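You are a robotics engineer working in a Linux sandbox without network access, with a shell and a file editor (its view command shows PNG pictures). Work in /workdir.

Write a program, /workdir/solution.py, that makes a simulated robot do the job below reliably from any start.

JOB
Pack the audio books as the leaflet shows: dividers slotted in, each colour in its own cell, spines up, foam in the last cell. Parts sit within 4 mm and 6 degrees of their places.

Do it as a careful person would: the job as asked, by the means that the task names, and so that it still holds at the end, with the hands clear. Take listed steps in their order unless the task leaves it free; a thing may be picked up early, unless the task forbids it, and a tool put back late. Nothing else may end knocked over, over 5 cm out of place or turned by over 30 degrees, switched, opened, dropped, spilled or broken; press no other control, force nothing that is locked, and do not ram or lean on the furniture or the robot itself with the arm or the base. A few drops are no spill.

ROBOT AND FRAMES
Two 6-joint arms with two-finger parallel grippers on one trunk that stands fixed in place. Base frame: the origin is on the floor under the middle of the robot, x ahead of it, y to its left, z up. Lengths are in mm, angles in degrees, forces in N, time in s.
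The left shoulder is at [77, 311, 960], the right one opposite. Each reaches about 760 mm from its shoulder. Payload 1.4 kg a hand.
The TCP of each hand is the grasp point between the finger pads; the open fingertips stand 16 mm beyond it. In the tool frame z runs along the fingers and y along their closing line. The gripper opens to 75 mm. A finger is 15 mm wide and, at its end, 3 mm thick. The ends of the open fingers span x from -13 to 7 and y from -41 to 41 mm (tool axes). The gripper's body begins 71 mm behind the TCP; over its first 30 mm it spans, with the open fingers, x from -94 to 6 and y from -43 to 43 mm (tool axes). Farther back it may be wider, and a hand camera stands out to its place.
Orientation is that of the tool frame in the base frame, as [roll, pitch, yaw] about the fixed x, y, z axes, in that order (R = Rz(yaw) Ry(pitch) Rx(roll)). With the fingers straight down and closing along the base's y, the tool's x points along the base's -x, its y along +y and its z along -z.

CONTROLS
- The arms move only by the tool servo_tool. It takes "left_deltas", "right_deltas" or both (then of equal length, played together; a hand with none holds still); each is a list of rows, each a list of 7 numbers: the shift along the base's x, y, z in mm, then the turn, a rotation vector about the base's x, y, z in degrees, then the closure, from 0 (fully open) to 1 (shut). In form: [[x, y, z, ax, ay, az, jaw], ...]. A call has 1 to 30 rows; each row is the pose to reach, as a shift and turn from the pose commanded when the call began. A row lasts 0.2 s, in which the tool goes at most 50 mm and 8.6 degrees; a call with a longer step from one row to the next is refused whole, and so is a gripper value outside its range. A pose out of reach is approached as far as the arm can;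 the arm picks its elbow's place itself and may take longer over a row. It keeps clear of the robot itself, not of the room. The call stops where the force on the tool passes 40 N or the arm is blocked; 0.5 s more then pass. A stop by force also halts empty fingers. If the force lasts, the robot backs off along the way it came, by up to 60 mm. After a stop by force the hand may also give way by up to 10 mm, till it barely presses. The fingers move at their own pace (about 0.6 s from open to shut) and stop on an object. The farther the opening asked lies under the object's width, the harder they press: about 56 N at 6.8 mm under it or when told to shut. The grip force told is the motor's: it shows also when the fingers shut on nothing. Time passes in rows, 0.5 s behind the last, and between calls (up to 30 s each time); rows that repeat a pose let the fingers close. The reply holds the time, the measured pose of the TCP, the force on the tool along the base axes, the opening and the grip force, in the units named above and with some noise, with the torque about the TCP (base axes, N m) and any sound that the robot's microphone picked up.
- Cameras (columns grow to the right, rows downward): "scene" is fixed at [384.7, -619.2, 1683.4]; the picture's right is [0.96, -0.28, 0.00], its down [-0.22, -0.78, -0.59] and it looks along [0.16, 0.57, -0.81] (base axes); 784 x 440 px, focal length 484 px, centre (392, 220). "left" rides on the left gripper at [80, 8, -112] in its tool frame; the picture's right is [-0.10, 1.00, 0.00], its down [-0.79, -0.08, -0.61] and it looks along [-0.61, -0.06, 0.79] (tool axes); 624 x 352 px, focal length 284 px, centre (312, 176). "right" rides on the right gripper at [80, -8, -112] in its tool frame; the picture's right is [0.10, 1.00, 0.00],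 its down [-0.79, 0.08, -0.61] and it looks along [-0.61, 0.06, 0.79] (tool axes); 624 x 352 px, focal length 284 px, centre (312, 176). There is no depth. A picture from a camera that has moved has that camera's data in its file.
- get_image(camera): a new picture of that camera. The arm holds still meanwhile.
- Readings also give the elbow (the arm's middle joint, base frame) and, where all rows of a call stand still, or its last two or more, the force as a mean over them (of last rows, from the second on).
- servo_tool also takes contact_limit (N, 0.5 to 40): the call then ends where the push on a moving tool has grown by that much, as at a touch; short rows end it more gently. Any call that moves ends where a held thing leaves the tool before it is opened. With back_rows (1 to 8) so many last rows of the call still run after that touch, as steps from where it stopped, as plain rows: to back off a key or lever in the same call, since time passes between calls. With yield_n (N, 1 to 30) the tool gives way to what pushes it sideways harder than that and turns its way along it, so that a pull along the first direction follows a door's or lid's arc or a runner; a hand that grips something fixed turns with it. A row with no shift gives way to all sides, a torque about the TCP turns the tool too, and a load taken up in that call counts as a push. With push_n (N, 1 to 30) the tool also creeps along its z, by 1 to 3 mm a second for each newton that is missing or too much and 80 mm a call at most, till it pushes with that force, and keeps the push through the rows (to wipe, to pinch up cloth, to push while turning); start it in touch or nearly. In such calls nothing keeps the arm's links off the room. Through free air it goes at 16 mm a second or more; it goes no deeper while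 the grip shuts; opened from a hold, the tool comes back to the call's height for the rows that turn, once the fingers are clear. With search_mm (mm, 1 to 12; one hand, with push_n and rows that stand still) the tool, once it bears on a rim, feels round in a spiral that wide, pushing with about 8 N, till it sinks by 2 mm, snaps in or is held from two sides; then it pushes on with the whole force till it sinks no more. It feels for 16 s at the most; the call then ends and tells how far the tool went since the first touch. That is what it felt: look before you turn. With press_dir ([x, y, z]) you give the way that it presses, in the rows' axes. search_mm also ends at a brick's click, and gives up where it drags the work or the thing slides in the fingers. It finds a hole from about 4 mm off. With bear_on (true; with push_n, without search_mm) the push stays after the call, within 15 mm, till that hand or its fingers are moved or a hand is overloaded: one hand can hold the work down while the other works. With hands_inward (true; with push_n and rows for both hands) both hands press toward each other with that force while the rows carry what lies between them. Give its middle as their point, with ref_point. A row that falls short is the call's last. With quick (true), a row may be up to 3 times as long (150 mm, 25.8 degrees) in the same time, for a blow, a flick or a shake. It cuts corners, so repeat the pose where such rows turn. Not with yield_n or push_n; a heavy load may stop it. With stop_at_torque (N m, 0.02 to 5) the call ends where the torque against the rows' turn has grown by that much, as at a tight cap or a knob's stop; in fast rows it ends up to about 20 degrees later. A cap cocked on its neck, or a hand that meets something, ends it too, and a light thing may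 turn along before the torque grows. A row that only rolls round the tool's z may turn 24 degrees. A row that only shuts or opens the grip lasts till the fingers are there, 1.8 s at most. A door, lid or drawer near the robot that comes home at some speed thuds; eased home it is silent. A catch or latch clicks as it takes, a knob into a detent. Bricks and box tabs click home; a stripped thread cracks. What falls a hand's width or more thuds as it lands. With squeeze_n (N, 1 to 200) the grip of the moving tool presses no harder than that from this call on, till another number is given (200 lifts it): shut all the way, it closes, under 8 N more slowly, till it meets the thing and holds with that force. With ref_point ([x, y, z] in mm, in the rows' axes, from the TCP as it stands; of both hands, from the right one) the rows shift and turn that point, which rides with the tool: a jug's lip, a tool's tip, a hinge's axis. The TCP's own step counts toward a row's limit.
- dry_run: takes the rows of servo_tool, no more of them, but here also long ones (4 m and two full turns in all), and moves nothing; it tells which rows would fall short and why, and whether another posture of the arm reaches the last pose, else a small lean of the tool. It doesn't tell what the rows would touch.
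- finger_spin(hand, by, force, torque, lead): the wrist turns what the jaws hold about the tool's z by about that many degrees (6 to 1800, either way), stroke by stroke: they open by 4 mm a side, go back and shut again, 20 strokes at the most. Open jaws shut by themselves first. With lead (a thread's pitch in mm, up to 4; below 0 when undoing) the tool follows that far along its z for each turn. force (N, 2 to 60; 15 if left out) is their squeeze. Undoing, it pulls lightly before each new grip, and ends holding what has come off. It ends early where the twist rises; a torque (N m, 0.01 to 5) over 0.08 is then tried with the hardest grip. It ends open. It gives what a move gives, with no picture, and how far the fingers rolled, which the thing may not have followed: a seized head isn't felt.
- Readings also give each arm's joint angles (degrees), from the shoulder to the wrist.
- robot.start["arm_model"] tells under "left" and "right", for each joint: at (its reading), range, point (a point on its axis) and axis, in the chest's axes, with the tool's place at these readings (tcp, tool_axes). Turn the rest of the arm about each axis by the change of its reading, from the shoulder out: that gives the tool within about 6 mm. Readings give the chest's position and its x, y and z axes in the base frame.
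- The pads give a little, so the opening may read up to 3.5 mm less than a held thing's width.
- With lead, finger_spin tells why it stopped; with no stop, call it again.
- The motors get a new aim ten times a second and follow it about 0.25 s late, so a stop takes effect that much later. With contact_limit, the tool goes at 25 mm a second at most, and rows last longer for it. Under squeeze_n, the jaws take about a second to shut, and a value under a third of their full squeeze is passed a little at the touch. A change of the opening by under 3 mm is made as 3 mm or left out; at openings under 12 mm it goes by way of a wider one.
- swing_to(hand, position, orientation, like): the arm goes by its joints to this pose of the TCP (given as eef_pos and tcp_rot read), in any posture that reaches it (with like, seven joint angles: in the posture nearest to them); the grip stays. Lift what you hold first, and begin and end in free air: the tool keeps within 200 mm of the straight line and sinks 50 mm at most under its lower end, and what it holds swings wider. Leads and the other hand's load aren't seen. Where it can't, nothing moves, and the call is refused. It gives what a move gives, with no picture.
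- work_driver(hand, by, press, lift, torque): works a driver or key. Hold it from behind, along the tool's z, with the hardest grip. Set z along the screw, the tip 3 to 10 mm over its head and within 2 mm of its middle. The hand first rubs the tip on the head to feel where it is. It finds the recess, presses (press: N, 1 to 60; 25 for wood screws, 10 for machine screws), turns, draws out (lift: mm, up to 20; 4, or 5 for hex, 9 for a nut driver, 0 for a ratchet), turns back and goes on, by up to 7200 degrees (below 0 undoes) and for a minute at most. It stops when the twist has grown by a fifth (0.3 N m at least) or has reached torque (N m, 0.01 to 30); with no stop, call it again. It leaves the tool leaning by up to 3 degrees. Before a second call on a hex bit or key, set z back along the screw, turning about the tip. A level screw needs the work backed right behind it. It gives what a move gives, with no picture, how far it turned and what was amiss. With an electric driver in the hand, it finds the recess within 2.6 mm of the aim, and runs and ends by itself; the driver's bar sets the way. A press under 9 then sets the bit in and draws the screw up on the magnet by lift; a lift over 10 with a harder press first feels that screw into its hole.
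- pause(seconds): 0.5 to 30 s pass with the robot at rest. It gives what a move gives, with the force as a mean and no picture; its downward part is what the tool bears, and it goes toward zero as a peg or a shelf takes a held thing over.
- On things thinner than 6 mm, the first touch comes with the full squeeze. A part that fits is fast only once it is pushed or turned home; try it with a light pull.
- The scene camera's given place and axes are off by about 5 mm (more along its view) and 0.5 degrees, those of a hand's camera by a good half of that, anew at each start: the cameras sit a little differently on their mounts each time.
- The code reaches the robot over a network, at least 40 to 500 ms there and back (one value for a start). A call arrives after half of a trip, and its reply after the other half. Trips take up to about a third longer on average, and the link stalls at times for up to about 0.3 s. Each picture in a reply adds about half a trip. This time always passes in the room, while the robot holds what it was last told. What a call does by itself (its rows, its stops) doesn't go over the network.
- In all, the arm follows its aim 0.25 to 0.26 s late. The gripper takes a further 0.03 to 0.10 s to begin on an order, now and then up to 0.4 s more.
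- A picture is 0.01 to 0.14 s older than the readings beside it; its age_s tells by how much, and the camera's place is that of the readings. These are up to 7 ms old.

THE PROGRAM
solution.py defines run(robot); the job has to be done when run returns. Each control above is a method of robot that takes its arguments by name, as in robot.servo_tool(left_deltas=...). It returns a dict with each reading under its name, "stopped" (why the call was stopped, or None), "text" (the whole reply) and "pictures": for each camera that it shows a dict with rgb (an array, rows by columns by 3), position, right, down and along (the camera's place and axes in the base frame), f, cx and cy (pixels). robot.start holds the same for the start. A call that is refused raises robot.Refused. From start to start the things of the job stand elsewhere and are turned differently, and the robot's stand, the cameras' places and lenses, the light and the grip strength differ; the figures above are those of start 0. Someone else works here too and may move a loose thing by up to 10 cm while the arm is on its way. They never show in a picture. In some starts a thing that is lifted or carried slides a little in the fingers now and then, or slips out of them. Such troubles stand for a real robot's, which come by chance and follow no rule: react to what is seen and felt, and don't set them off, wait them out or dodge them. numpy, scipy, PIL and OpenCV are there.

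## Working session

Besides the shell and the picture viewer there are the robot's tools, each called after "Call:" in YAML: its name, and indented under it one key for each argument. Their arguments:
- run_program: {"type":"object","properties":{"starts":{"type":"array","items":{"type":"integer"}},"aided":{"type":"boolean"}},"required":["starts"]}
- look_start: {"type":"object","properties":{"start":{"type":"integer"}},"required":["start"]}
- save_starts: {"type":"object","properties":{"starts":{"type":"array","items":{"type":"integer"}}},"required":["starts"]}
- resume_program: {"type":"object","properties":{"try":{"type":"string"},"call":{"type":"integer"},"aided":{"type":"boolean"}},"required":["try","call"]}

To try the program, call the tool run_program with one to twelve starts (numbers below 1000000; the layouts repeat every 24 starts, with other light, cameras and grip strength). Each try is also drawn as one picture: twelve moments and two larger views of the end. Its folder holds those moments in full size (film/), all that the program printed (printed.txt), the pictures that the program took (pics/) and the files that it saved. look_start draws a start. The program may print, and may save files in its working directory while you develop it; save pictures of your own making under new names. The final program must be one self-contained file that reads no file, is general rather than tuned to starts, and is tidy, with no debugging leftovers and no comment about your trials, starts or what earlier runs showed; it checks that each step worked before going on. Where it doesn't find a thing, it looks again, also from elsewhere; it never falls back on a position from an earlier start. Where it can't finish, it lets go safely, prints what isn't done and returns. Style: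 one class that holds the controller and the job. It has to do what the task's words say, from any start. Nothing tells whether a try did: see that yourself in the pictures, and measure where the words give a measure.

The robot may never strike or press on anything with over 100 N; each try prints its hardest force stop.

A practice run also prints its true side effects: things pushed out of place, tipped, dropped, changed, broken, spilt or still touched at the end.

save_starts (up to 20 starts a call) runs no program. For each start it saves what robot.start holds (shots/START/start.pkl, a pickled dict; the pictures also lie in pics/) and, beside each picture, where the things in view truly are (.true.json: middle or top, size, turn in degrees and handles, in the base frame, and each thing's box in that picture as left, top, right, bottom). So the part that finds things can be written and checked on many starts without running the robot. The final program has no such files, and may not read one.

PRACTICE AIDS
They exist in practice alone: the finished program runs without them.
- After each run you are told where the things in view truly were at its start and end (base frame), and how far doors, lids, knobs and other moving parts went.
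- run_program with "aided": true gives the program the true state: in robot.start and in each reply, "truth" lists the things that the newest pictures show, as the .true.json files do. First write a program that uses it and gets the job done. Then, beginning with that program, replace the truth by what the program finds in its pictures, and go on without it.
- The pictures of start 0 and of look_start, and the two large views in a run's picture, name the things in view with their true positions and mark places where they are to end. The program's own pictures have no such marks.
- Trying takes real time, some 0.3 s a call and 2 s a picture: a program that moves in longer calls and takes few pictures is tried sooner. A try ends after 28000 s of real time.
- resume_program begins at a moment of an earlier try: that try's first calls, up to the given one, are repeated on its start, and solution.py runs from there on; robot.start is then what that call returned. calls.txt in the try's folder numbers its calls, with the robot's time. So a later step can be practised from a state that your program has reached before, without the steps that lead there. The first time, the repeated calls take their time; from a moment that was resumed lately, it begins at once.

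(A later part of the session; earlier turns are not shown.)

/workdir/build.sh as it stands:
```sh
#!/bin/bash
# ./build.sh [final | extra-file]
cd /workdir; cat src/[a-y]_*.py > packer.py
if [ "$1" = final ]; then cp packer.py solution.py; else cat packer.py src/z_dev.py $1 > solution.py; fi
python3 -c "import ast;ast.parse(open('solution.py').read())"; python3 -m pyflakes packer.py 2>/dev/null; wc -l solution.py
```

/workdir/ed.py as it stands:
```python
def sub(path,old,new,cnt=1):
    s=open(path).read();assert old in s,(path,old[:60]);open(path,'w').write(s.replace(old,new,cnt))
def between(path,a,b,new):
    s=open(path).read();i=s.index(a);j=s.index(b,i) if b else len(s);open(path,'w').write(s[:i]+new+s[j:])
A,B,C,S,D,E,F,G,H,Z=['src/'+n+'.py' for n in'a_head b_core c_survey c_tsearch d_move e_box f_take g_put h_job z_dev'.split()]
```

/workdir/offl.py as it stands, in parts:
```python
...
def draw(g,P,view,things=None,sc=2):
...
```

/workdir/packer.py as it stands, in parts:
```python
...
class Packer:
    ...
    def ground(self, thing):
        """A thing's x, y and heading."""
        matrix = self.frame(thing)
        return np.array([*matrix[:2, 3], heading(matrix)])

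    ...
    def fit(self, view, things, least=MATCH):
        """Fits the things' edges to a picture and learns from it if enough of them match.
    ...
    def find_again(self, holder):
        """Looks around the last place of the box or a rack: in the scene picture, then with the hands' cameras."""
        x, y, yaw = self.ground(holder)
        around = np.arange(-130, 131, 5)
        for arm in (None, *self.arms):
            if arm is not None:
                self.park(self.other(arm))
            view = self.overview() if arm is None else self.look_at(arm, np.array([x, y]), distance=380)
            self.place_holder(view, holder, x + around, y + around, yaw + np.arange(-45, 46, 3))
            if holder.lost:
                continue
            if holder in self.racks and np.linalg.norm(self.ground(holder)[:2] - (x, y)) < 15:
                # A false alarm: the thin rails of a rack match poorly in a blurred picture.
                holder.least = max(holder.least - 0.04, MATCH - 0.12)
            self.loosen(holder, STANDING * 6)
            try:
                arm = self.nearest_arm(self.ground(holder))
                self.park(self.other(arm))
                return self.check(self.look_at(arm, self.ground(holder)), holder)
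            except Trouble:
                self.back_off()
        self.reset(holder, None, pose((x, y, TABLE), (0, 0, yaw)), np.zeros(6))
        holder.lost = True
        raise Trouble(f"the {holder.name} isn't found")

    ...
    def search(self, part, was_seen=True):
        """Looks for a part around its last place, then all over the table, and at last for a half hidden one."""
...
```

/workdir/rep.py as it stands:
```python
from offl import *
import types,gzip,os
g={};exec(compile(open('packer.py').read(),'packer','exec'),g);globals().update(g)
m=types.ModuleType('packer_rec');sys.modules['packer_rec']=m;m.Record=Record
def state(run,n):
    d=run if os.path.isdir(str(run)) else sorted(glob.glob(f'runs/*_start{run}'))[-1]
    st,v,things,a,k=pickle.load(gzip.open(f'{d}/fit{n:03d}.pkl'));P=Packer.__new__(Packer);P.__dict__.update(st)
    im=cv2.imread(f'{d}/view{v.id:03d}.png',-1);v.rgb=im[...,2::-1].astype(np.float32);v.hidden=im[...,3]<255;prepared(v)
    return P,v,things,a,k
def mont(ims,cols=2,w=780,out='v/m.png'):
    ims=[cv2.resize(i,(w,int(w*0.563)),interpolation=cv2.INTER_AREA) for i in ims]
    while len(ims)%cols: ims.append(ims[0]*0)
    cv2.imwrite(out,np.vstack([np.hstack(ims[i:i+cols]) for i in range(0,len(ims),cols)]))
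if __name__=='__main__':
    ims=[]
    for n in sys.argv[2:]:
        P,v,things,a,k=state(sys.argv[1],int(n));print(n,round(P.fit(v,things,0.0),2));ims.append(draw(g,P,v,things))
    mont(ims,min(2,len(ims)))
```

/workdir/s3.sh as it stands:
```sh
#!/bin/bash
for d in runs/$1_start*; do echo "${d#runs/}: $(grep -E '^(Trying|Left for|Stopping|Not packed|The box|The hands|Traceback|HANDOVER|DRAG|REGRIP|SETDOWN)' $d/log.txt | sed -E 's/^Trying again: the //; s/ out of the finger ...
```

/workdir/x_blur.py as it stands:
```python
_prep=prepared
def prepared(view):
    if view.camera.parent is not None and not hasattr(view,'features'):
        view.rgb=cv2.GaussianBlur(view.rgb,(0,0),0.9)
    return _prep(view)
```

Call:
run_program:
  starts: [543,544,538,551]

```text
start 543: the program ran to its end; ended at 1104 s after 571 calls; force stops 0; side effects: none; picture: runs/054_start543/film.png
truly, at the start (base frame, mm): cassette box middle [619.0, 55.0, 768.0], turned -81.0 degrees; comb divider middle [495.0, 442.0, 770.0], turned 0.0 degrees; cross divider middle [495.0, 482.0, 770.0], turned 0.0 degrees; cross divider middle [495.0, -282.0, 770.0], turned 0.0 degrees; cross divider middle [495.0, -322.0, 770.0], turned 0.0 degrees; boxed cassette middle [429.0, -155.0, 781.0], turned -90.0 degrees; boxed cassette middle [561.0, 395.0, 781.0], turned -90.0 degrees; boxed cassette middle [561.0, -235.0, 781.0], turned -90.0 degrees; boxed cassette middle [561.0, 355.0, 781.0], turned -90.0 degrees; boxed cassette middle [429.0, -195.0, 781.0], turned -90.0 degrees; boxed cassette middle [429.0, 395.0, 781.0], turned -90.0 degrees; boxed cassette middle [429.0, -235.0, 781.0], turned -90.0 degrees; boxed cassette middle [561.0, 315.0, 781.0],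 turned -90.0 degrees; boxed cassette middle [429.0, 355.0, 781.0], turned -90.0 degrees; boxed cassette middle [561.0, -155.0, 781.0], turned -90.0 degrees; boxed cassette middle [429.0, -115.0, 781.0], turned -90.0 degrees
truly, at the end (base frame, mm): cassette box middle [458.0, 23.0, 768.0], turned -90.0 degrees; comb divider middle [457.0, 23.0, 773.0], turned -90.0 degrees; cross divider middle [459.0, 23.0, 773.0], turned 0.0 degrees; cross divider middle [458.0, -18.0, 773.0], turned 0.0 degrees; boxed cassette middle [514.0, 93.0, 784.0], turned -91.0 degrees; boxed cassette middle [516.0, 75.0, 784.0], turned -91.0 degrees; boxed cassette middle [517.0, 53.0, 784.0], turned -90.0 degrees; boxed cassette middle [517.0, 34.0, 784.0], turned -90.0 degrees; boxed cassette middle [514.0, 12.0, 784.0], turned -90.0 degrees; boxed cassette middle [517.0, -8.0, 784.0], turned -90.0 degrees; boxed cassette middle [516.0, -29.0, 784.0], turned -90.0 degrees; boxed cassette middle [516.0, -48.0, 784.0], turned -90.0 degrees; boxed cassette middle [401.0, 75.0, 784.0], turned -91.0 degrees; boxed cassette middle [400.0, 93.0, 784.0], turned -90.0 degrees; boxed cassette middle [400.0, 33.0, 784.0], turned -91.0 degrees; boxed cassette middle [401.0, 54.0, 784.0], turned -90.0 degrees

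start 544: the program ran to its end; ended at 2402 s after 956 calls; force stops 0; side effects: none; picture: runs/054_start544/film.png
truly, at the start (base frame, mm): cassette box middle [616.0, 43.0, 768.0], turned -87.0 degrees; comb divider middle [495.0, 442.0, 770.0], turned 0.0 degrees; cross divider middle [495.0, 482.0, 770.0], turned 0.0 degrees; cross divider middle [495.0, -282.0, 770.0], turned 0.0 degrees; cross divider middle [495.0, -322.0, 770.0], turned 0.0 degrees; boxed cassette middle [429.0, -155.0, 781.0], turned -90.0 degrees; boxed cassette middle [561.0, 395.0, 781.0], turned -90.0 degrees; boxed cassette middle [561.0, -235.0, 781.0], turned -90.0 degrees; boxed cassette middle [561.0, 355.0, 781.0], turned -90.0 degrees; boxed cassette middle [429.0, -195.0, 781.0], turned -90.0 degrees; boxed cassette middle [429.0, 395.0, 781.0], turned -90.0 degrees; boxed cassette middle [429.0, -235.0, 781.0], turned -90.0 degrees; boxed cassette middle [561.0, 315.0, 781.0], turned -90.0 degrees; boxed cassette middle [429.0, 355.0, 781.0], turned -90.0 degrees; boxed cassette middle [561.0, -155.0, 781.0], turned -90.0 degrees; boxed cassette middle [429.0, -115.0, 781.0], turned -90.0 degrees
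truly, at the end (base frame, mm): cassette box middle [458.0, 21.0, 768.0], turned -90.0 degrees; comb divider middle [459.0, 21.0, 773.0], turned -90.0 degrees; cross divider middle [459.0, 21.0, 773.0], turned 0.0 degrees; cross divider middle [458.0, -21.0, 773.0], turned 0.0 degrees; boxed cassette middle [517.0, 92.0, 784.0], turned -90.0 degrees; boxed cassette middle [516.0, 72.0, 784.0], turned -90.0 degrees; boxed cassette middle [517.0, 51.0, 784.0], turned -90.0 degrees; boxed cassette middle [516.0, 31.0, 784.0], turned -90.0 degrees; boxed cassette middle [516.0, 9.0, 784.0], turned -90.0 degrees; boxed cassette middle [516.0, -11.0, 784.0], turned -90.0 degrees; boxed cassette middle [516.0, -31.0, 784.0], turned -90.0 degrees; boxed cassette middle [515.0, -49.0, 784.0], turned -90.0 degrees; boxed cassette middle [401.0, 73.0, 784.0], turned -90.0 degrees; boxed cassette middle [399.0, 91.0, 784.0], turned -90.0 degrees; boxed cassette middle [399.0, 31.0, 784.0], turned -90.0 degrees; boxed cassette middle [399.0, 50.0, 784.0], turned -91.0 degrees

start 538: the program ran to its end; ended at 1390 s after 596 calls; force stops 0; side effects: none; picture: runs/054_start538/film.png
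truly, at the start (base frame, mm): cassette box middle [636.0, 51.0, 768.0], turned -91.0 degrees; comb divider middle [495.0, 442.0, 770.0], turned 0.0 degrees; cross divider middle [495.0, 482.0, 770.0], turned 0.0 degrees; cross divider middle [495.0, -282.0, 770.0], turned 0.0 degrees; cross divider middle [495.0, -322.0, 770.0], turned 0.0 degrees; boxed cassette middle [429.0, -155.0, 781.0], turned -90.0 degrees; boxed cassette middle [561.0, 395.0, 781.0], turned -90.0 degrees; boxed cassette middle [561.0, -235.0, 781.0], turned -90.0 degrees; boxed cassette middle [561.0, 355.0, 781.0], turned -90.0 degrees; boxed cassette middle [429.0, -195.0, 781.0], turned -90.0 degrees; boxed cassette middle [429.0, 395.0, 781.0], turned -90.0 degrees; boxed cassette middle [429.0, -235.0, 781.0], turned -90.0 degrees; boxed cassette middle [561.0, 315.0, 781.0], turned -90.0 degrees; boxed cassette middle [429.0, 355.0, 781.0], turned -90.0 degrees; boxed cassette middle [561.0, -155.0, 781.0], turned -90.0 degrees; boxed cassette middle [429.0, -115.0, 781.0], turned -90.0 degrees
truly, at the end (base frame, mm): cassette box middle [451.0, 23.0, 768.0], turned -89.0 degrees; comb divider middle [452.0, 23.0, 773.0], turned -89.0 degrees; cross divider middle [451.0, 22.0, 773.0], turned 2.0 degrees; cross divider middle [453.0, -18.0, 773.0], turned 2.0 degrees; boxed cassette middle [507.0, 94.0, 784.0], turned -89.0 degrees; boxed cassette middle [509.0, 75.0, 784.0], turned -89.0 degrees; boxed cassette middle [509.0, 54.0, 784.0], turned -88.0 degrees; boxed cassette middle [509.0, 35.0, 784.0], turned -89.0 degrees; boxed cassette middle [509.0, 14.0, 784.0], turned -88.0 degrees; boxed cassette middle [510.0, -5.0, 784.0], turned -88.0 degrees; boxed cassette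 middle [511.0, -28.0, 784.0], turned -88.0 degrees; boxed cassette middle [511.0, -46.0, 784.0], turned -89.0 degrees; boxed cassette middle [394.0, 72.0, 784.0], turned -89.0 degrees; boxed cassette middle [391.0, 91.0, 784.0], turned -89.0 degrees; boxed cassette middle [396.0, 31.0, 784.0], turned -88.0 degrees; boxed cassette middle [393.0, 50.0, 784.0], turned -88.0 degrees

start 551: the program ran to its end; ended at 1062 s after 563 calls; force stops 0; side effects: none; picture: runs/054_start551/film.png
truly, at the start (base frame, mm): cassette box middle [671.0, 73.0, 768.0], turned -77.0 degrees; comb divider middle [495.0, 442.0, 770.0], turned 0.0 degrees; cross divider middle [495.0, 482.0, 770.0], turned 0.0 degrees; cross divider middle [495.0, -282.0, 770.0], turned 0.0 degrees; cross divider middle [495.0, -322.0, 770.0], turned 0.0 degrees; boxed cassette middle [429.0, -155.0, 781.0], turned -90.0 degrees; boxed cassette middle [561.0, 395.0, 781.0], turned -90.0 degrees; boxed cassette middle [561.0, -235.0, 781.0], turned -90.0 degrees; boxed cassette middle [561.0, 355.0, 781.0], turned -90.0 degrees; boxed cassette middle [429.0, -195.0, 781.0], turned -90.0 degrees; boxed cassette middle [429.0, 395.0, 781.0], turned -90.0 degrees; boxed cassette middle [429.0, -235.0, 781.0], turned -90.0 degrees; boxed cassette middle [561.0, 315.0, 781.0], turned -90.0 degrees; boxed cassette middle [429.0, 355.0, 781.0], turned -90.0 degrees; boxed cassette middle [561.0, -155.0, 781.0], turned -90.0 degrees; boxed cassette middle [429.0, -115.0, 781.0], turned -90.0 degrees
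truly, at the end (base frame, mm): cassette box middle [453.0, 25.0, 768.0], turned -89.0 degrees; comb divider middle [453.0, 25.0, 773.0], turned -89.0 degrees; cross divider middle [453.0, 24.0, 773.0], turned 1.0 degrees; cross divider middle [454.0, -17.0, 773.0], turned 2.0 degrees; boxed cassette middle [511.0, 97.0, 784.0], turned -88.0 degrees; boxed cassette middle [511.0, 77.0, 784.0], turned -88.0 degrees; boxed cassette middle [511.0, 56.0, 784.0], turned -88.0 degrees; boxed cassette middle [510.0, 36.0, 784.0], turned -88.0 degrees; boxed cassette middle [513.0, 15.0, 784.0], turned -88.0 degrees; boxed cassette middle [513.0, -5.0, 784.0], turned -88.0 degrees; boxed cassette middle [512.0, -27.0, 784.0], turned -88.0 degrees; boxed cassette middle [512.0, -44.0, 784.0], turned -89.0 degrees; boxed cassette middle [395.0, 74.0, 784.0], turned -89.0 degrees; boxed cassette middle [394.0, 92.0, 784.0], turned -89.0 degrees; boxed cassette middle [396.0, 33.0, 784.0], turned -88.0 degrees; boxed cassette middle [395.0, 51.0, 784.0], turned -88.0 degrees
```

```bash
cd /workdir && ./s3.sh 054 2>&1 | cut -c1-1200; grep -v "      try\|      fit\|   glide\|   settle\|   seen\|closed\|wiggle" runs/054_start544/log.txt | cut -c1-130 | awk '/Trying|Left|SEARCH|FOUND|place|Stop/{p=1} p' | head -90
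```

```text
054_start538: blue caught on the rim;right rack isn't where it was;SETDOWN foam;OK;
054_start543: 2 right rack isn't where it was;OK;
054_start544: cross divider caught on the rim;8 box isn't where it was;Left for later: the box isn't where it was;left rack isn't where it was;left hand doesn't get to its place;SETDOWN cross;cross divider isn't where it was;cross divider slipped;fingers missed the cross divider;cross divider isn't where it was;cross divider slipped;4 right hand doesn't see the cross divider in the other;Left for later: the right hand doesn't see the cross divider in the other;cross divider slipped;things around the cross divider aren't where they were;fingers missed the cross divider;cross divider slipped;things around the
054_start551: SETDOWN foam;OK;
   place left rack [497.8 371.   -0.2] False
   place right rack [ 497.2 -221.6    0.2] False
   place box [619.9  35.5   2.4] False
SURVEY box [607.6  44.1   3.3] foam [713.1 251.4 -41.5] 0.61 pur pur whi gre yel blu red com cro ora red gre blu ora whi yel cro c
WALL left [-25.   85.3  50.4   0.  160.    0. ] 7/7 from [607.6  44.1   3.3] #20
LABEL -1 box [446.8  22.9   1.2] #42
GRIP comb divider left at=[-62.    0.   46.8] tilt=8 lean=0 roll=0 open=22 serves=True cost=8 #42
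INSPECT comb divider m=0.58 [-0.7 -0.3  0.9 -0.5 -0.   0.1] True #70
GRIP cross divider left at=[-68.    0.   46.8] tilt=8 lean=0 roll=0 open=22 serves=True cost=8 #70
Trying again: the cross divider caught on the rim
Trying again: the box isn't where it was
   place box [454.8  19.8   0.9] False
Trying again: the box isn't where it was
   place box [453.4  20.2   0.9] False
Trying again: the box isn't where it was
   place box [453.   20.5   1. ] False
Trying again: the box isn't where it was
   place box [452.7  20.5   0.9] False
Trying again: the box isn't where it was
   place box [452.5  20.7   1. ] False
Trying again: the box isn't where it was
   place box [452.3  20.8   0.9] False
Trying again: the box isn't where it was
   place box [452.   20.8   0.9] False
Trying again: the box isn't where it was
   place box [451.9  20.9   0.9] False
Left for later: the box isn't where it was
   place box [451.7  20.9   1. ] False
Trying again: the left rack isn't where it was
   place left rack [500.2 256.5  -0.3] False
   place left rack [497.4 287.5  -1.9] False
Trying again: the left hand doesn't get to its place
   !! call 240 640.0 left hand out of reach, approached as far as the arm can: row 1 (row 1: the arm can't take that pose from thi
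SETDOWN cross divider [501.9 375.3 746.1   0.    0.   -2. ] #243
GRIP cross divider right at=[-68.    0.   46.8] tilt=8 lean=0 roll=0 open=22 serves=True cost=8 #243
INSPECT cross divider m=0.68 [-0.2  2.6  3.2  3.3 -0.2 -0.1] True #271
GRIP cross divider right at=[-68.    0.   46.8] tilt=8 lean=0 roll=0 open=22 serves=True cost=8 #271
INSPECT cross divider m=0.73 [ 1.9 -0.5  1.4  2.9 -0.   0.1] True #295
GRIP cross divider left at=[-68.    0.   46.8] tilt=8 lean=0 roll=0 open=22 serves=True cost=8 #295
Trying again: the cross divider isn't where it was
SEARCH 1 cross divider [502.4 375.4 746.1]
FOUND True 1218 cross divider [518.  390.8 765.1  88.3  -1.3  -0.6] m=0.21
GRIP cross divider left at=[ 0.  0. 17.] tilt=0 lean=0 roll=-90 open=67 serves=False cost=370 #308
Trying again: the cross divider slipped out of the fingers
SEARCH 2 cross divider [518.4 391.3 866.9]
FOUND True 823 cross divider [529.1 356.4 760.7 -89.2   1.6  -0.3] m=0.57
GRIP cross divider left at=[-30.   0.  17.] tilt=0 lean=0 roll=90 open=67 serves=False cost=384 #324
Trying again: the fingers missed the cross divider
SEARCH 3 cross divider [527.6 355.9 762.6]
FOUND True 1048 cross divider [ 523.1  361.1  782.1 -116.6    1.6   -1. ] m=0.50
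GRIP cross divider left at=[ 0.   0.  11.8] tilt=8 lean=0 roll=90 open=56 serves=False cost=354 #339
Trying again: the cross divider isn't where it was
SEARCH 4 cross divider [523.  361.4 781.7]
FOUND True 951 cross divider [527.2 354.8 772.9 -97.1   1.9  -0.9] m=0.52
GRIP cross divider left at=[0.  0.  5.8] tilt=8 lean=0 roll=90 open=67 serves=False cost=307 #350
Trying again: the cross divider slipped out of the fingers
SEARCH 5 cross divider [526.7 354.4 869.8]
FOUND True 1111 cross divider [531.  368.3 762.9 -90.7   1.6  -1.7] m=0.56
GRIP cross divider left at=[ 0.   0.  11.8] tilt=8 lean=0 roll=90 open=56 serves=False cost=344 #367
Trying again: the right hand doesn't see the cross divider in the other
Trying again: the right hand doesn't see the cross divider in the other
Trying again: the right hand doesn't see the cross divider in the other
Trying again: the right hand doesn't see the cross divider in the other
Left for later: the right hand doesn't see the cross divider in the other
   !! call 427 1201.3 left hand out of reach, approached as far as the arm can: row 27 (row 27: joint 4 at its end (1 is at the sh
   !! call 429 1206.2 stopped in row 9 (left hand): the held thing left the tool; the commanded pose is now the measured one [[488
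Trying again: the cross divider slipped out of the fingers
Trying again: the things around the cross divider aren't where they were
   place left rack [510.9 243.5  -5.6] False
SEARCH 6 cross divider [461.  186.5 863.8]
FOUND True 746 cross divider [465.3 195.9 818.7 -90.9   1.6  -2. ] m=0.60
GRIP cross divider left at=[ 0.  0. 17.] tilt=0 lean=0 roll=90 open=67 serves=False cost=368 #451
   !! call 478 1343.1 stopped in row 8 (left hand): the held thing left the tool; the commanded pose is now the measured one [[450
Trying again: the fingers missed the cross divider
Trying again: the cross divider slipped out of the fingers
Trying again: the things around the cross divider aren't where they were
   place right rack [ 492.7 -216.3    0.4] False
   place box [459.4  20.    0.9] False
SEARCH 7 cross divider [470.9 -32.9 924.5]
FOUND True 997 cross divider [523.9 -54.6 809.6  78.1 -43.5 -38.1] m=0.34
GRIP cross divider left at=[0.  0.  6.5] tilt=24 lean=0 roll=-90 open=67 serves=False cost=337 #511
HANDOVER cross divider right at=[-68.    0.   47.3] tilt=15 lean=0 roll=0 open=22 serves=True cost=15 #535
INSPECT cross divider m=0.60 [ 1.   0.8  2.9  0.1 -0.4  0.1] True #554
GRIP red cassette left at=[-12.    0.   69.4] tilt=18 lean=0 roll=0 open=36 serves=True cost=18 #554
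INSPECT red cassette m=0.68 [ 0.5  0.2 -1.5  1.6 -0.3  0.1] True #583
GRIP red cassette right at=[-34.    0.   69.2] tilt=33 lean=0 roll=0 open=36 serves=True cost=33 #583
INSPECT red cassette m=0.85 [-0.2 -0.1 -0.6  0.8  0.1  0. ] True #611
GRIP yellow cassette left at=[-12.    0.   69.4] tilt=18 lean=0 roll=0 open=36 serves=True cost=18 #611
INSPECT yellow cassette m=0.61 [-0.2  0.8 -2.4 -1.4 -0.1  0.1] True #638
GRIP yellow cassette right at=[-20.    0.   69.5] tilt=24 lean=0 roll=0 open=36 serves=True cost=25 #638
```

```bash
cd /workdir && n=$(grep -n "Trying again: the box isn't" runs/054_start544/log.txt | head -1 | cut -d: -f1); sed -n "$((n-12)),$((n+22))p" runs/054_start544/log.txt | cut -c1-110 | grep -v "try \["; echo ...; n=$(grep -n "Trying again: the left rack isn't" runs/054_start544/log.txt | head -1 | cut -d: -f1); sed -n "$((n-5)),$((n+36))p" runs/054_start544/log.txt | cut -c1-110| grep -v "try \["
```

```text
      fit 109 view 27 right boxx2 m=0.36 z=2.7
      fit 110 view 28 left boxx2 m=0.59 z=3.1
      fit 111 view 27 right crossx1 m=0.25 z=1.0
      fit 112 view 27 right crossx1 m=0.39 z=1.4
      fit 113 view 27 right crossx1 m=0.42 z=2.0
      fit 114 view 28 left crossx1 m=nan 
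   seen [-117.7   40.5   55. ] [116.7  39.1  71.7] in hand [-68.4  -0.   46.1  -0.  172.4  -0. ] #86
Trying again: the cross divider caught on the rim
   glide [-117.3   39.3  123.9] [117.2  38.  140.1] #87
      fit 115 view 29 right boxx2 m=0.31 z=3.0
      fit 116 view 29 right rackx21 m=0.34 z=2.4
      fit 117 view 29 right boxx2 m=0.31 z=3.0
Trying again: the box isn't where it was
   glide [-115.1   40.7  122.3] [119.2  40.2 139.3] #91
      fit 118 view 31 scene boxx2 m=0.55 z=0.6
      fit 119 view 31 scene boxx2 m=0.55 z=1.3
      fit 120 view 31 scene boxx2 m=0.56 z=1.6
      fit 121 view 31 scene boxx2 m=0.55 z=1.9
      fit 122 view 31 scene boxx2 m=0.56 z=1.4
      fit 123 view 31 scene boxx2 m=0.55 z=1.6
   place box [454.8  19.8   0.9] False
      fit 124 view 33 right boxx2 m=0.45 z=3.4
      fit 125 view 34 right boxx2 m=0.29 z=3.4
      fit 126 view 34 right rackx21 m=0.32 z=2.4
      fit 127 view 34 right boxx2 m=0.29 z=3.3
Trying again: the box isn't where it was
   glide [-114.4   38.5  123.3] [120.1  38.9 139.4] #102
      fit 128 view 36 scene boxx2 m=0.56 z=0.5
      fit 129 view 36 scene boxx2 m=0.57 z=1.7
      fit 130 view 36 scene boxx2 m=0.56 z=1.8
      fit 131 view 36 scene boxx2 m=0.56 z=1.0
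      fit 132 view 36 scene boxx2 m=0.56 z=1.8
      fit 133 view 36 scene boxx2 m=0.56 z=1.9
   place box [453.4  20.2   0.9] False
      fit 134 view 38 right boxx2 m=0.42 z=2.3
...
   place box [451.7  20.9   1. ] False
      fit 204 view 73 right boxx2 m=0.45 z=1.7
      fit 205 view 74 left rackx8 m=0.11 z=3.1
      fit 206 view 74 left rackx21 m=0.34 z=4.2
      fit 207 view 74 left rackx8 m=0.12 z=2.6
Trying again: the left rack isn't where it was
   glide [-175.   171.4  121.9] [ 60.  171.2 121.4] #203
      fit 208 view 75 scene rackx8 m=0.55 z=0.7
      fit 209 view 75 scene rackx8 m=0.54 z=1.1
      fit 210 view 75 scene rackx8 m=0.55 z=2.7
      fit 211 view 75 scene rackx8 m=0.55 z=2.4
      fit 212 view 75 scene rackx8 m=0.56 z=2.3
      fit 213 view 75 scene rackx8 m=0.55 z=2.3
   place left rack [500.2 256.5  -0.3] False
      fit 214 view 77 right rackx8 m=0.26 z=2.8
      fit 215 view 77 right rackx21 m=0.39 z=4.7
      fit 216 view 77 right rackx8 m=0.26 z=3.3
      fit 217 view 78 left rackx8 m=0.50 z=3.5
      fit 218 view 78 left rackx8 m=0.50 z=2.5
      fit 219 view 78 left rackx8 m=0.50 z=3.4
      fit 220 view 78 left rackx8 m=0.50 z=3.1
      fit 221 view 78 left rackx8 m=0.50 z=3.8
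      fit 222 view 78 left rackx8 m=0.19 z=3.4
   place left rack [497.4 287.5  -1.9] False
      fit 223 view 79 right rackx8 m=0.39 z=2.9
      fit 224 view 80 left rackx8 m=0.45 z=3.9
      fit 225 view 80 left rackx10 m=nan 
      fit 226 view 80 left boxx2 m=0.68 z=1.9
      fit 227 view 80 left crossx1 m=nan 
Trying again: the left hand doesn't get to its place
```

```bash
cd /workdir && python3 - <<'E'
exec(open('/workdir/rep.py').read().split("if __name__")[0])
import re
d='runs/054_start544'
L=open(d+'/log.txt').read().split('\n')
i=[k for k,l in enumerate(L) if 'place left rack [510.9' in l][0]
print('\n'.join(l[:100] for l in L[i-8:i+3]))
n2=int(re.search(r'fit (\d+)',L[i-3])[1]);n3=int(re.search(r'fit (\d+)',L[i+1])[1])
ims=[]
for n in (212,217,n2,n3):
    P,v,things,a,k=state(d,n);print(n,round(P.fit(v,things,0.0),2),P.ground(things[0]));ims.append(draw(g,P,v,things))
mont(ims)
E
```

```text
      fit 373 view 144 left rackx21 m=0.28 z=4.1
Trying again: the things around the cross divider aren't where they were
      fit 374 view 145 scene rackx8 m=0.53 z=0.3
      fit 375 view 145 scene rackx8 m=0.52 z=1.4
      fit 376 view 145 scene rackx8 m=0.53 z=2.5
      fit 377 view 145 scene rackx8 m=0.53 z=1.9
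      fit 378 view 145 scene rackx8 m=0.53 z=4.2
      fit 379 view 145 scene rackx8 m=0.53 z=2.7
   place left rack [510.9 243.5  -5.6] False
      fit 380 view 147 left rackx8 m=0.36 z=1.1
      fit 381 view 147 left rackx21 m=0.41 z=2.5
212 0.56 [500.64 257.07  -0.57]
217 0.5 [497.47 287.45  -1.89]
377 0.53 [510.66 243.64  -5.52]
380 0.35 [509.7  243.74  -4.7 ]
```

View /workdir/v/m.png

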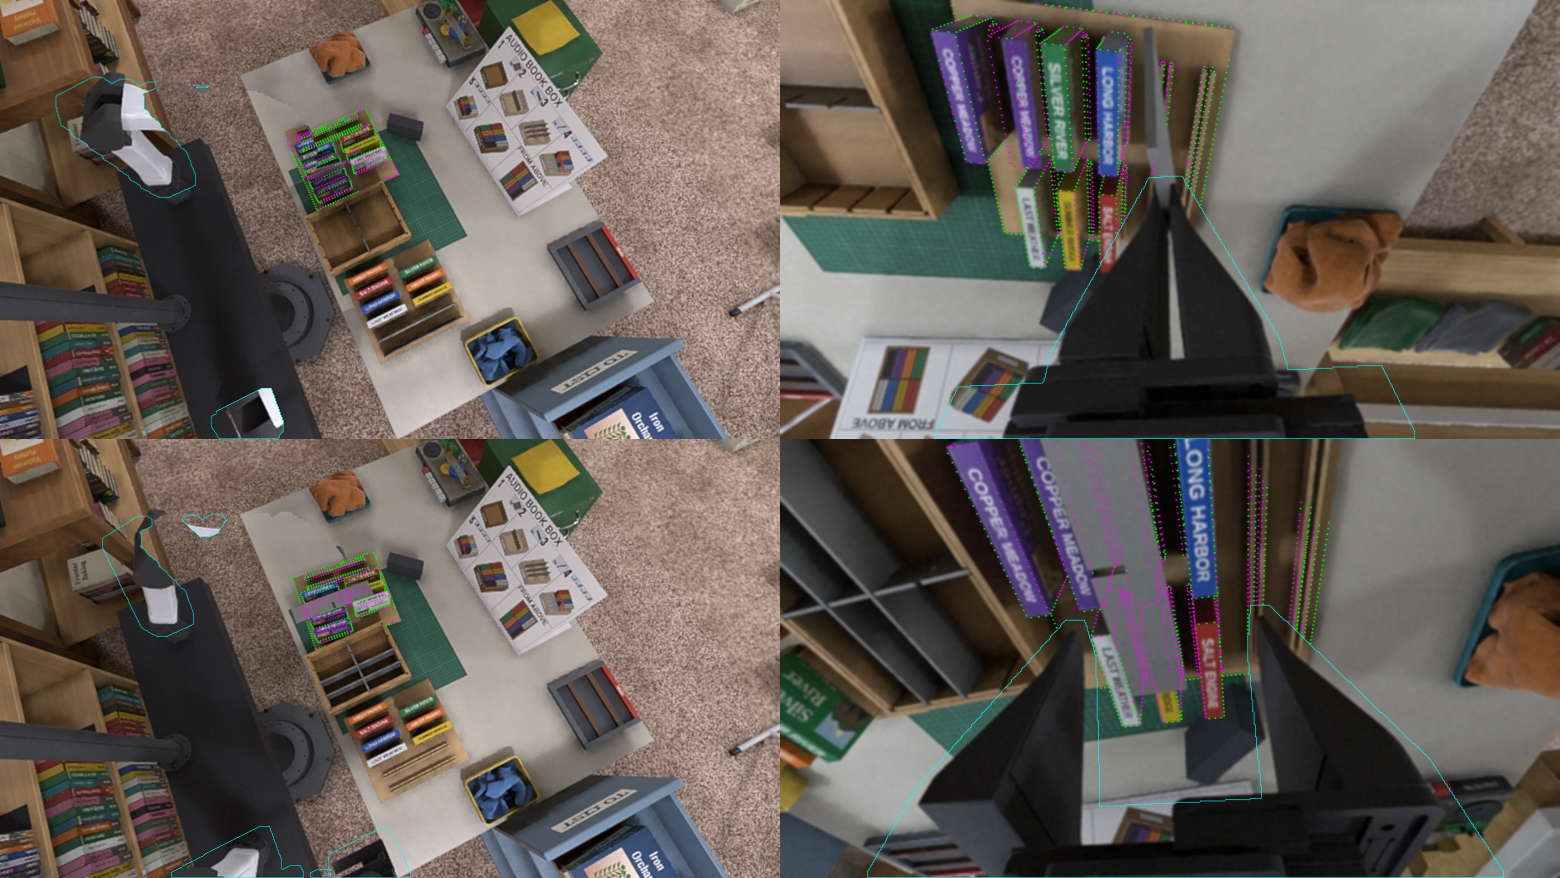

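```bash
cd /workdir && cat > e1.py <<'E'
from ed import *
sub(C,'''            if holder in self.racks and np.linalg.norm(self.ground(holder)[:2] - (x, y)) < 15:
                # A false alarm: the thin rails of a rack match poorly in a blurred picture.
''','''            if np.linalg.norm(self.ground(holder)[:2] - (x, y)) < 15:
                # A false alarm: thin rails and walls match poorly in a blurred picture, so less is asked from now on.
''')
E
PYTHONPATH=. python3 e1.py; ./build.sh x_blur.py; python3 lint.py packer.py | tail -1
```

```text
2354 solution.py
long [] triple blank 0 double in class 0
```

Call:
run_program:
  starts: [544,547]

```text
start 544: the program ran to its end; ended at 2184 s after 811 calls; force stops 0; side effects: none; picture: runs/055_start544/film.png
truly, at the start (base frame, mm): cassette box middle [616.0, 43.0, 768.0], turned -87.0 degrees; comb divider middle [495.0, 442.0, 770.0], turned 0.0 degrees; cross divider middle [495.0, 482.0, 770.0], turned 0.0 degrees; cross divider middle [495.0, -282.0, 770.0], turned 0.0 degrees; cross divider middle [495.0, -322.0, 770.0], turned 0.0 degrees; boxed cassette middle [429.0, -155.0, 781.0], turned -90.0 degrees; boxed cassette middle [561.0, 395.0, 781.0], turned -90.0 degrees; boxed cassette middle [561.0, -235.0, 781.0], turned -90.0 degrees; boxed cassette middle [561.0, 355.0, 781.0], turned -90.0 degrees; boxed cassette middle [429.0, -195.0, 781.0], turned -90.0 degrees; boxed cassette middle [429.0, 395.0, 781.0], turned -90.0 degrees; boxed cassette middle [429.0, -235.0, 781.0], turned -90.0 degrees; boxed cassette middle [561.0, 315.0, 781.0], turned -90.0 degrees; boxed cassette middle [429.0, 355.0, 781.0], turned -90.0 degrees; boxed cassette middle [561.0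, -155.0, 781.0], turned -90.0 degrees; boxed cassette middle [429.0, -115.0, 781.0], turned -90.0 degrees
truly, at the end (base frame, mm): cassette box middle [456.0, 24.0, 768.0], turned -89.0 degrees; comb divider middle [455.0, 23.0, 773.0], turned -89.0 degrees; cross divider middle [458.0, -16.0, 773.0], turned 1.0 degrees; boxed cassette middle [513.0, 95.0, 784.0], turned -88.0 degrees; boxed cassette middle [513.0, 78.0, 784.0], turned -88.0 degrees; boxed cassette middle [514.0, 54.0, 784.0], turned -88.0 degrees; boxed cassette middle [515.0, 34.0, 784.0], turned -89.0 degrees; boxed cassette middle [514.0, 13.0, 784.0], turned -88.0 degrees; boxed cassette middle [515.0, -5.0, 784.0], turned -89.0 degrees; boxed cassette middle [515.0, -25.0, 784.0], turned -89.0 degrees; boxed cassette middle [516.0, -42.0, 784.0], turned -89.0 degrees; boxed cassette middle [397.0, 73.0, 784.0], turned -89.0 degrees; boxed cassette middle [396.0, 93.0, 784.0], turned -89.0 degrees; boxed cassette middle [398.0, 32.0, 784.0], turned -89.0 degrees; boxed cassette middle [397.0, 52.0, 784.0], turned -88.0 degrees; boxed cassette middle [399.0, -8.0, 784.0], turned -89.0 degrees

start 547: the program ran to its end; ended at 1162 s after 585 calls; force stops 0; side effects: none; picture: runs/055_start547/film.png
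truly, at the start (base frame, mm): cassette box middle [598.0, 53.0, 768.0], turned 79.0 degrees; comb divider middle [445.0, 442.0, 770.0], turned 0.0 degrees; cross divider middle [445.0, 482.0, 770.0], turned 0.0 degrees; cross divider middle [445.0, -282.0, 770.0], turned 0.0 degrees; cross divider middle [445.0, -322.0, 770.0], turned 0.0 degrees; boxed cassette middle [379.0, -155.0, 781.0], turned -90.0 degrees; boxed cassette middle [511.0, 395.0, 781.0], turned -90.0 degrees; boxed cassette middle [511.0, -235.0, 781.0], turned -90.0 degrees; boxed cassette middle [511.0, 355.0, 781.0], turned -90.0 degrees; boxed cassette middle [379.0, -195.0, 781.0], turned -90.0 degrees; boxed cassette middle [379.0, 395.0, 781.0], turned -90.0 degrees; boxed cassette middle [379.0, -235.0, 781.0], turned -90.0 degrees; boxed cassette middle [511.0, 315.0, 781.0], turned -90.0 degrees; boxed cassette middle [379.0, 355.0, 781.0], turned -90.0 degrees; boxed cassette middle [511.0, -155.0, 781.0], turned -90.0 degrees; boxed cassette middle [379.0, -115.0, 781.0], turned -90.0 degrees
truly, at the end (base frame, mm): cassette box middle [411.0, 18.0, 768.0], turned 90.0 degrees; comb divider middle [410.0, 18.0, 773.0], turned -90.0 degrees; cross divider middle [410.0, 18.0, 773.0], turned 0.0 degrees; cross divider middle [410.0, -23.0, 773.0], turned 0.0 degrees; boxed cassette middle [353.0, -53.0, 784.0], turned -90.0 degrees; boxed cassette middle [353.0, -33.0, 784.0], turned -90.0 degrees; boxed cassette middle [353.0, -12.0, 784.0], turned -90.0 degrees; boxed cassette middle [353.0, 7.0, 784.0], turned -90.0 degrees; boxed cassette middle [352.0, 28.0, 784.0], turned -90.0 degrees; boxed cassette middle [353.0, 45.0, 784.0], turned -90.0 degrees; boxed cassette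 middle [352.0, 70.0, 784.0], turned -90.0 degrees; boxed cassette middle [353.0, 89.0, 784.0], turned -90.0 degrees; boxed cassette middle [467.0, -33.0, 784.0], turned -90.0 degrees; boxed cassette middle [467.0, -54.0, 784.0], turned -90.0 degrees; boxed cassette middle [470.0, 7.0, 784.0], turned -90.0 degrees; boxed cassette middle [468.0, -13.0, 784.0], turned -90.0 degrees
```

```bash
cd /workdir && ./s3.sh 055 2>&1 | cut -c1-1500; grep -v "      try\|      fit\|   glide\|   settle\|   seen\|closed\|wiggle\|INSPECT" runs/055_start544/log.txt | cut -c1-130 | tail -n +4 | head -80
```

```text
055_start544: cross divider isn't where it was;cross divider slipped;right rack isn't where it was;DRAG False white;Left for later: the white can't be gripped where it is;white isn't where it was;white slipped;2 Left for later: the white isn't found;Stopping: a step of the leaflet can't be finished;Not packed: white, foam;
055_start547: cross divider slipped;box isn't where it was;right rack isn't where it was;OK;
SURVEY box [611.2  41.6   3.1] foam [717.6 248.5 -41.7] 0.62 pur pur whi gre yel blu red com cro ora red gre blu ora whi yel cro c
WALL left [-25.   85.3  50.4   0.  160.    0. ] 7/7 from [611.2  41.6   3.1] #20
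LABEL -1 box [448.6  21.8   1.7] #43
GRIP comb divider left at=[-62.    0.   46.8] tilt=8 lean=0 roll=0 open=22 serves=True cost=8 #43
GRIP cross divider left at=[-68.    0.   46.8] tilt=8 lean=0 roll=0 open=22 serves=True cost=8 #70
Trying again: the cross divider isn't where it was
SEARCH 1 cross divider [487.1 479.9 746.2]
FOUND True 742 cross divider [487.3 477.1 747.6  -6.9  -0.6   0.5] m=0.44
GRIP cross divider left at=[-68.    0.   46.8] tilt=8 lean=0 roll=0 open=22 serves=True cost=8 #81
   !! call 89 222.9 stopped in row 15 (left hand): the held thing left the tool; the commanded pose is now the measured one [[427.
Trying again: the cross divider slipped out of the fingers
SEARCH 2 cross divider [486.9 478.8 867.7]
FOUND True 775 cross divider [485.1 475.6 747.5  -4.8  -0.3   0.3] m=0.53
GRIP cross divider left at=[-68.    0.   46.8] tilt=8 lean=0 roll=0 open=22 serves=True cost=8 #99
GRIP cross divider right at=[-68.    0.   46.8] tilt=8 lean=0 roll=0 open=22 serves=True cost=8 #130
GRIP cross divider right at=[-68.    0.   46.8] tilt=8 lean=0 roll=0 open=22 serves=True cost=8 #159
GRIP red cassette left at=[-5.   0.  69.1] tilt=12 lean=0 roll=0 open=36 serves=True cost=15 #186
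GRIP red cassette right at=[-34.    0.   69.2] tilt=33 lean=0 roll=0 open=36 serves=True cost=33 #215
GRIP yellow cassette left at=[-5.   0.  69.1] tilt=12 lean=0 roll=0 open=36 serves=True cost=12 #243
GRIP yellow cassette right at=[-20.    0.   69.5] tilt=24 lean=0 roll=0 open=36 serves=True cost=24 #271
GRIP blue cassette left at=[-12.    0.   69.4] tilt=18 lean=0 roll=0 open=36 serves=True cost=18 #298
GRIP blue cassette right at=[-12.    0.   69.4] tilt=18 lean=0 roll=0 open=36 serves=True cost=18 #327
GRIP white cassette left at=[-20.    0.   69.5] tilt=24 lean=0 roll=0 open=36 serves=True cost=24 #354
GRIP white cassette right at=[-12.    0.   69.4] tilt=18 lean=0 roll=0 open=36 serves=True cost=18 #382
Trying again: the right rack isn't where it was
   place right rack [ 491.7 -220.     0.2] False
GRIP white cassette right at=[-12.    0.   69.4] tilt=18 lean=0 roll=0 open=36 serves=True cost=18 #393
GRIP green cassette left at=[ 0.   0.  68.5] tilt=5 lean=0 roll=0 open=36 serves=True cost=5 #419
GRIP green cassette right at=[-12.    0.   69.4] tilt=18 lean=0 roll=0 open=36 serves=True cost=18 #447
GRIP orange cassette right at=[ 0.   0.  68.5] tilt=5 lean=0 roll=0 open=36 serves=True cost=5 #474
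GRIP orange cassette right at=[-5.   0.  69.1] tilt=12 lean=0 roll=0 open=36 serves=True cost=12 #499
GRIP purple cassette left at=[ 0.   0.  68.5] tilt=5 lean=0 roll=0 open=36 serves=True cost=5 #522
GRIP purple cassette left at=[ 0.   0.  68.5] tilt=5 lean=0 roll=0 open=36 serves=True cost=5 #550
GRIP white cassette none
DRAG False white cassette to [508.5 -23.9 750.5] #574
Left for later: the white cassette can't be gripped where it is
SEARCH 3 white cassette [508.5 -23.9 750.5]
FOUND False -18 white cassette [504.6 -27.7 749.5  -0.   -3.1   3. ] m=0.21
SEARCH 4 white cassette [508.5 -23.9 750.5]
FOUND False -52 white cassette [ 380.1 -144.4  754.6   82.4   -0.8    2.5] m=nan
SEARCH 5 white cassette [487.3 372.7   0.2]
FOUND False 31 white cassette [480.5 367.  750.   12.9 -16.9 -89.4] m=0.28
SEARCH 6 white cassette [ 488.6 -215.4    0.4]
FOUND False 53 white cassette [ 408.4 -225.5  763.1   42.1    1.    -0.7] m=0.34
SEARCH 7 white cassette [449.9  22.    1.7]
FOUND False 106 white cassette [ 613.7  -19.9  895.2 -160.7  -33.5   -6.5] m=0.11
SEARCH 8 white cassette [677.3 372.7   0.2]
FOUND True 208 white cassette [445.4 419.9 760.4  21.9   2.8   4.9] m=nan
GRIP white cassette left at=[-20.    0.   69.5] tilt=24 lean=0 roll=0 open=36 serves=True cost=24 #622
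Trying again: the white cassette isn't where it was
SEARCH 9 white cassette [445.5 418.9 760.1]
FOUND False 56 white cassette [362.3 418.2 748.6  -7.1 -11.5  89. ] m=0.31
SEARCH 10 white cassette [445.5 418.9 760.1]
FOUND False 105 white cassette [360.4 382.4 752.7   6.4  -9.8 -88.9] m=0.37
SEARCH 11 white cassette [487.4 372.7   0.2]
FOUND False 66 white cassette [363.9 339.2 759.1   4.6  -4.  -90.3] m=nan
SEARCH 12 white cassette [ 488.2 -214.2    0.1]
FOUND False 76 white cassette [ 407.5 -248.3  767.1   94.6    0.2    0.6] m=0.42
SEARCH 13 white cassette [449.8  21.8   1.6]
FOUND True 204 white cassette [473.3 -90.9 828.2 -90.3  -2.2   1.5] m=0.30
GRIP white cassette right at=[ 0.   0.  18.3] tilt=16 lean=0 roll=90 open=75 serves=False cost=303 #662
Trying again: the white cassette slipped out of the fingers
SEARCH 14 white cassette [505.5 -74.9 884.5]
FOUND False -38 white cassette [432.9 -35.6 838.1   6.7  29.9  54.9] m=0.11
SEARCH 15 white cassette [505.5 -74.9 884.5]
FOUND False 39 white cassette [ 347.7 -187.   749.8   18.1   23.    89.8] m=nan
SEARCH 16 white cassette [487.4 372.7   0.2]
FOUND False -3 white cassette [363.5 379.8 761.9  -1.8  -1.7  90.6] m=nan
SEARCH 17 white cassette [ 488.2 -214.1    0.2]
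FOUND False -17 white cassette [ 350.4 -241.5  760.3   24.7  -13.3   81.9] m=nan
SEARCH 18 white cassette [449.7  21.7   1.6]
FOUND True 115 white cassette [ 599.8  -19.4  898.1 -161.4  -33.8   -9.1] m=0.14
SEARCH 19 white cassette [677.4 372.7   0.2]
FOUND True 126 white cassette [464.4 363.1 766.6 -26.2   6.2  14.6] m=nan
SEARCH 20 white cassette [ 678.2 -214.1    0.2]
FOUND False 9 white cassette [ 899.1 -365.8  762.9  -74.3  -16.6   52.4] m=nan
SEARCH 21 white cassette [639.7  21.7   1.6]
FOUND False 72 white cassette [736.2  48.7 748.  -35.  -33.6  85.2] m=0.01
SEARCH 22 white cassette [505.5 -74.9 884.5]
FOUND False 72 white cassette [460.5 -68.9 826.3 -18.6 -16.9  92.8] m=0.15
```

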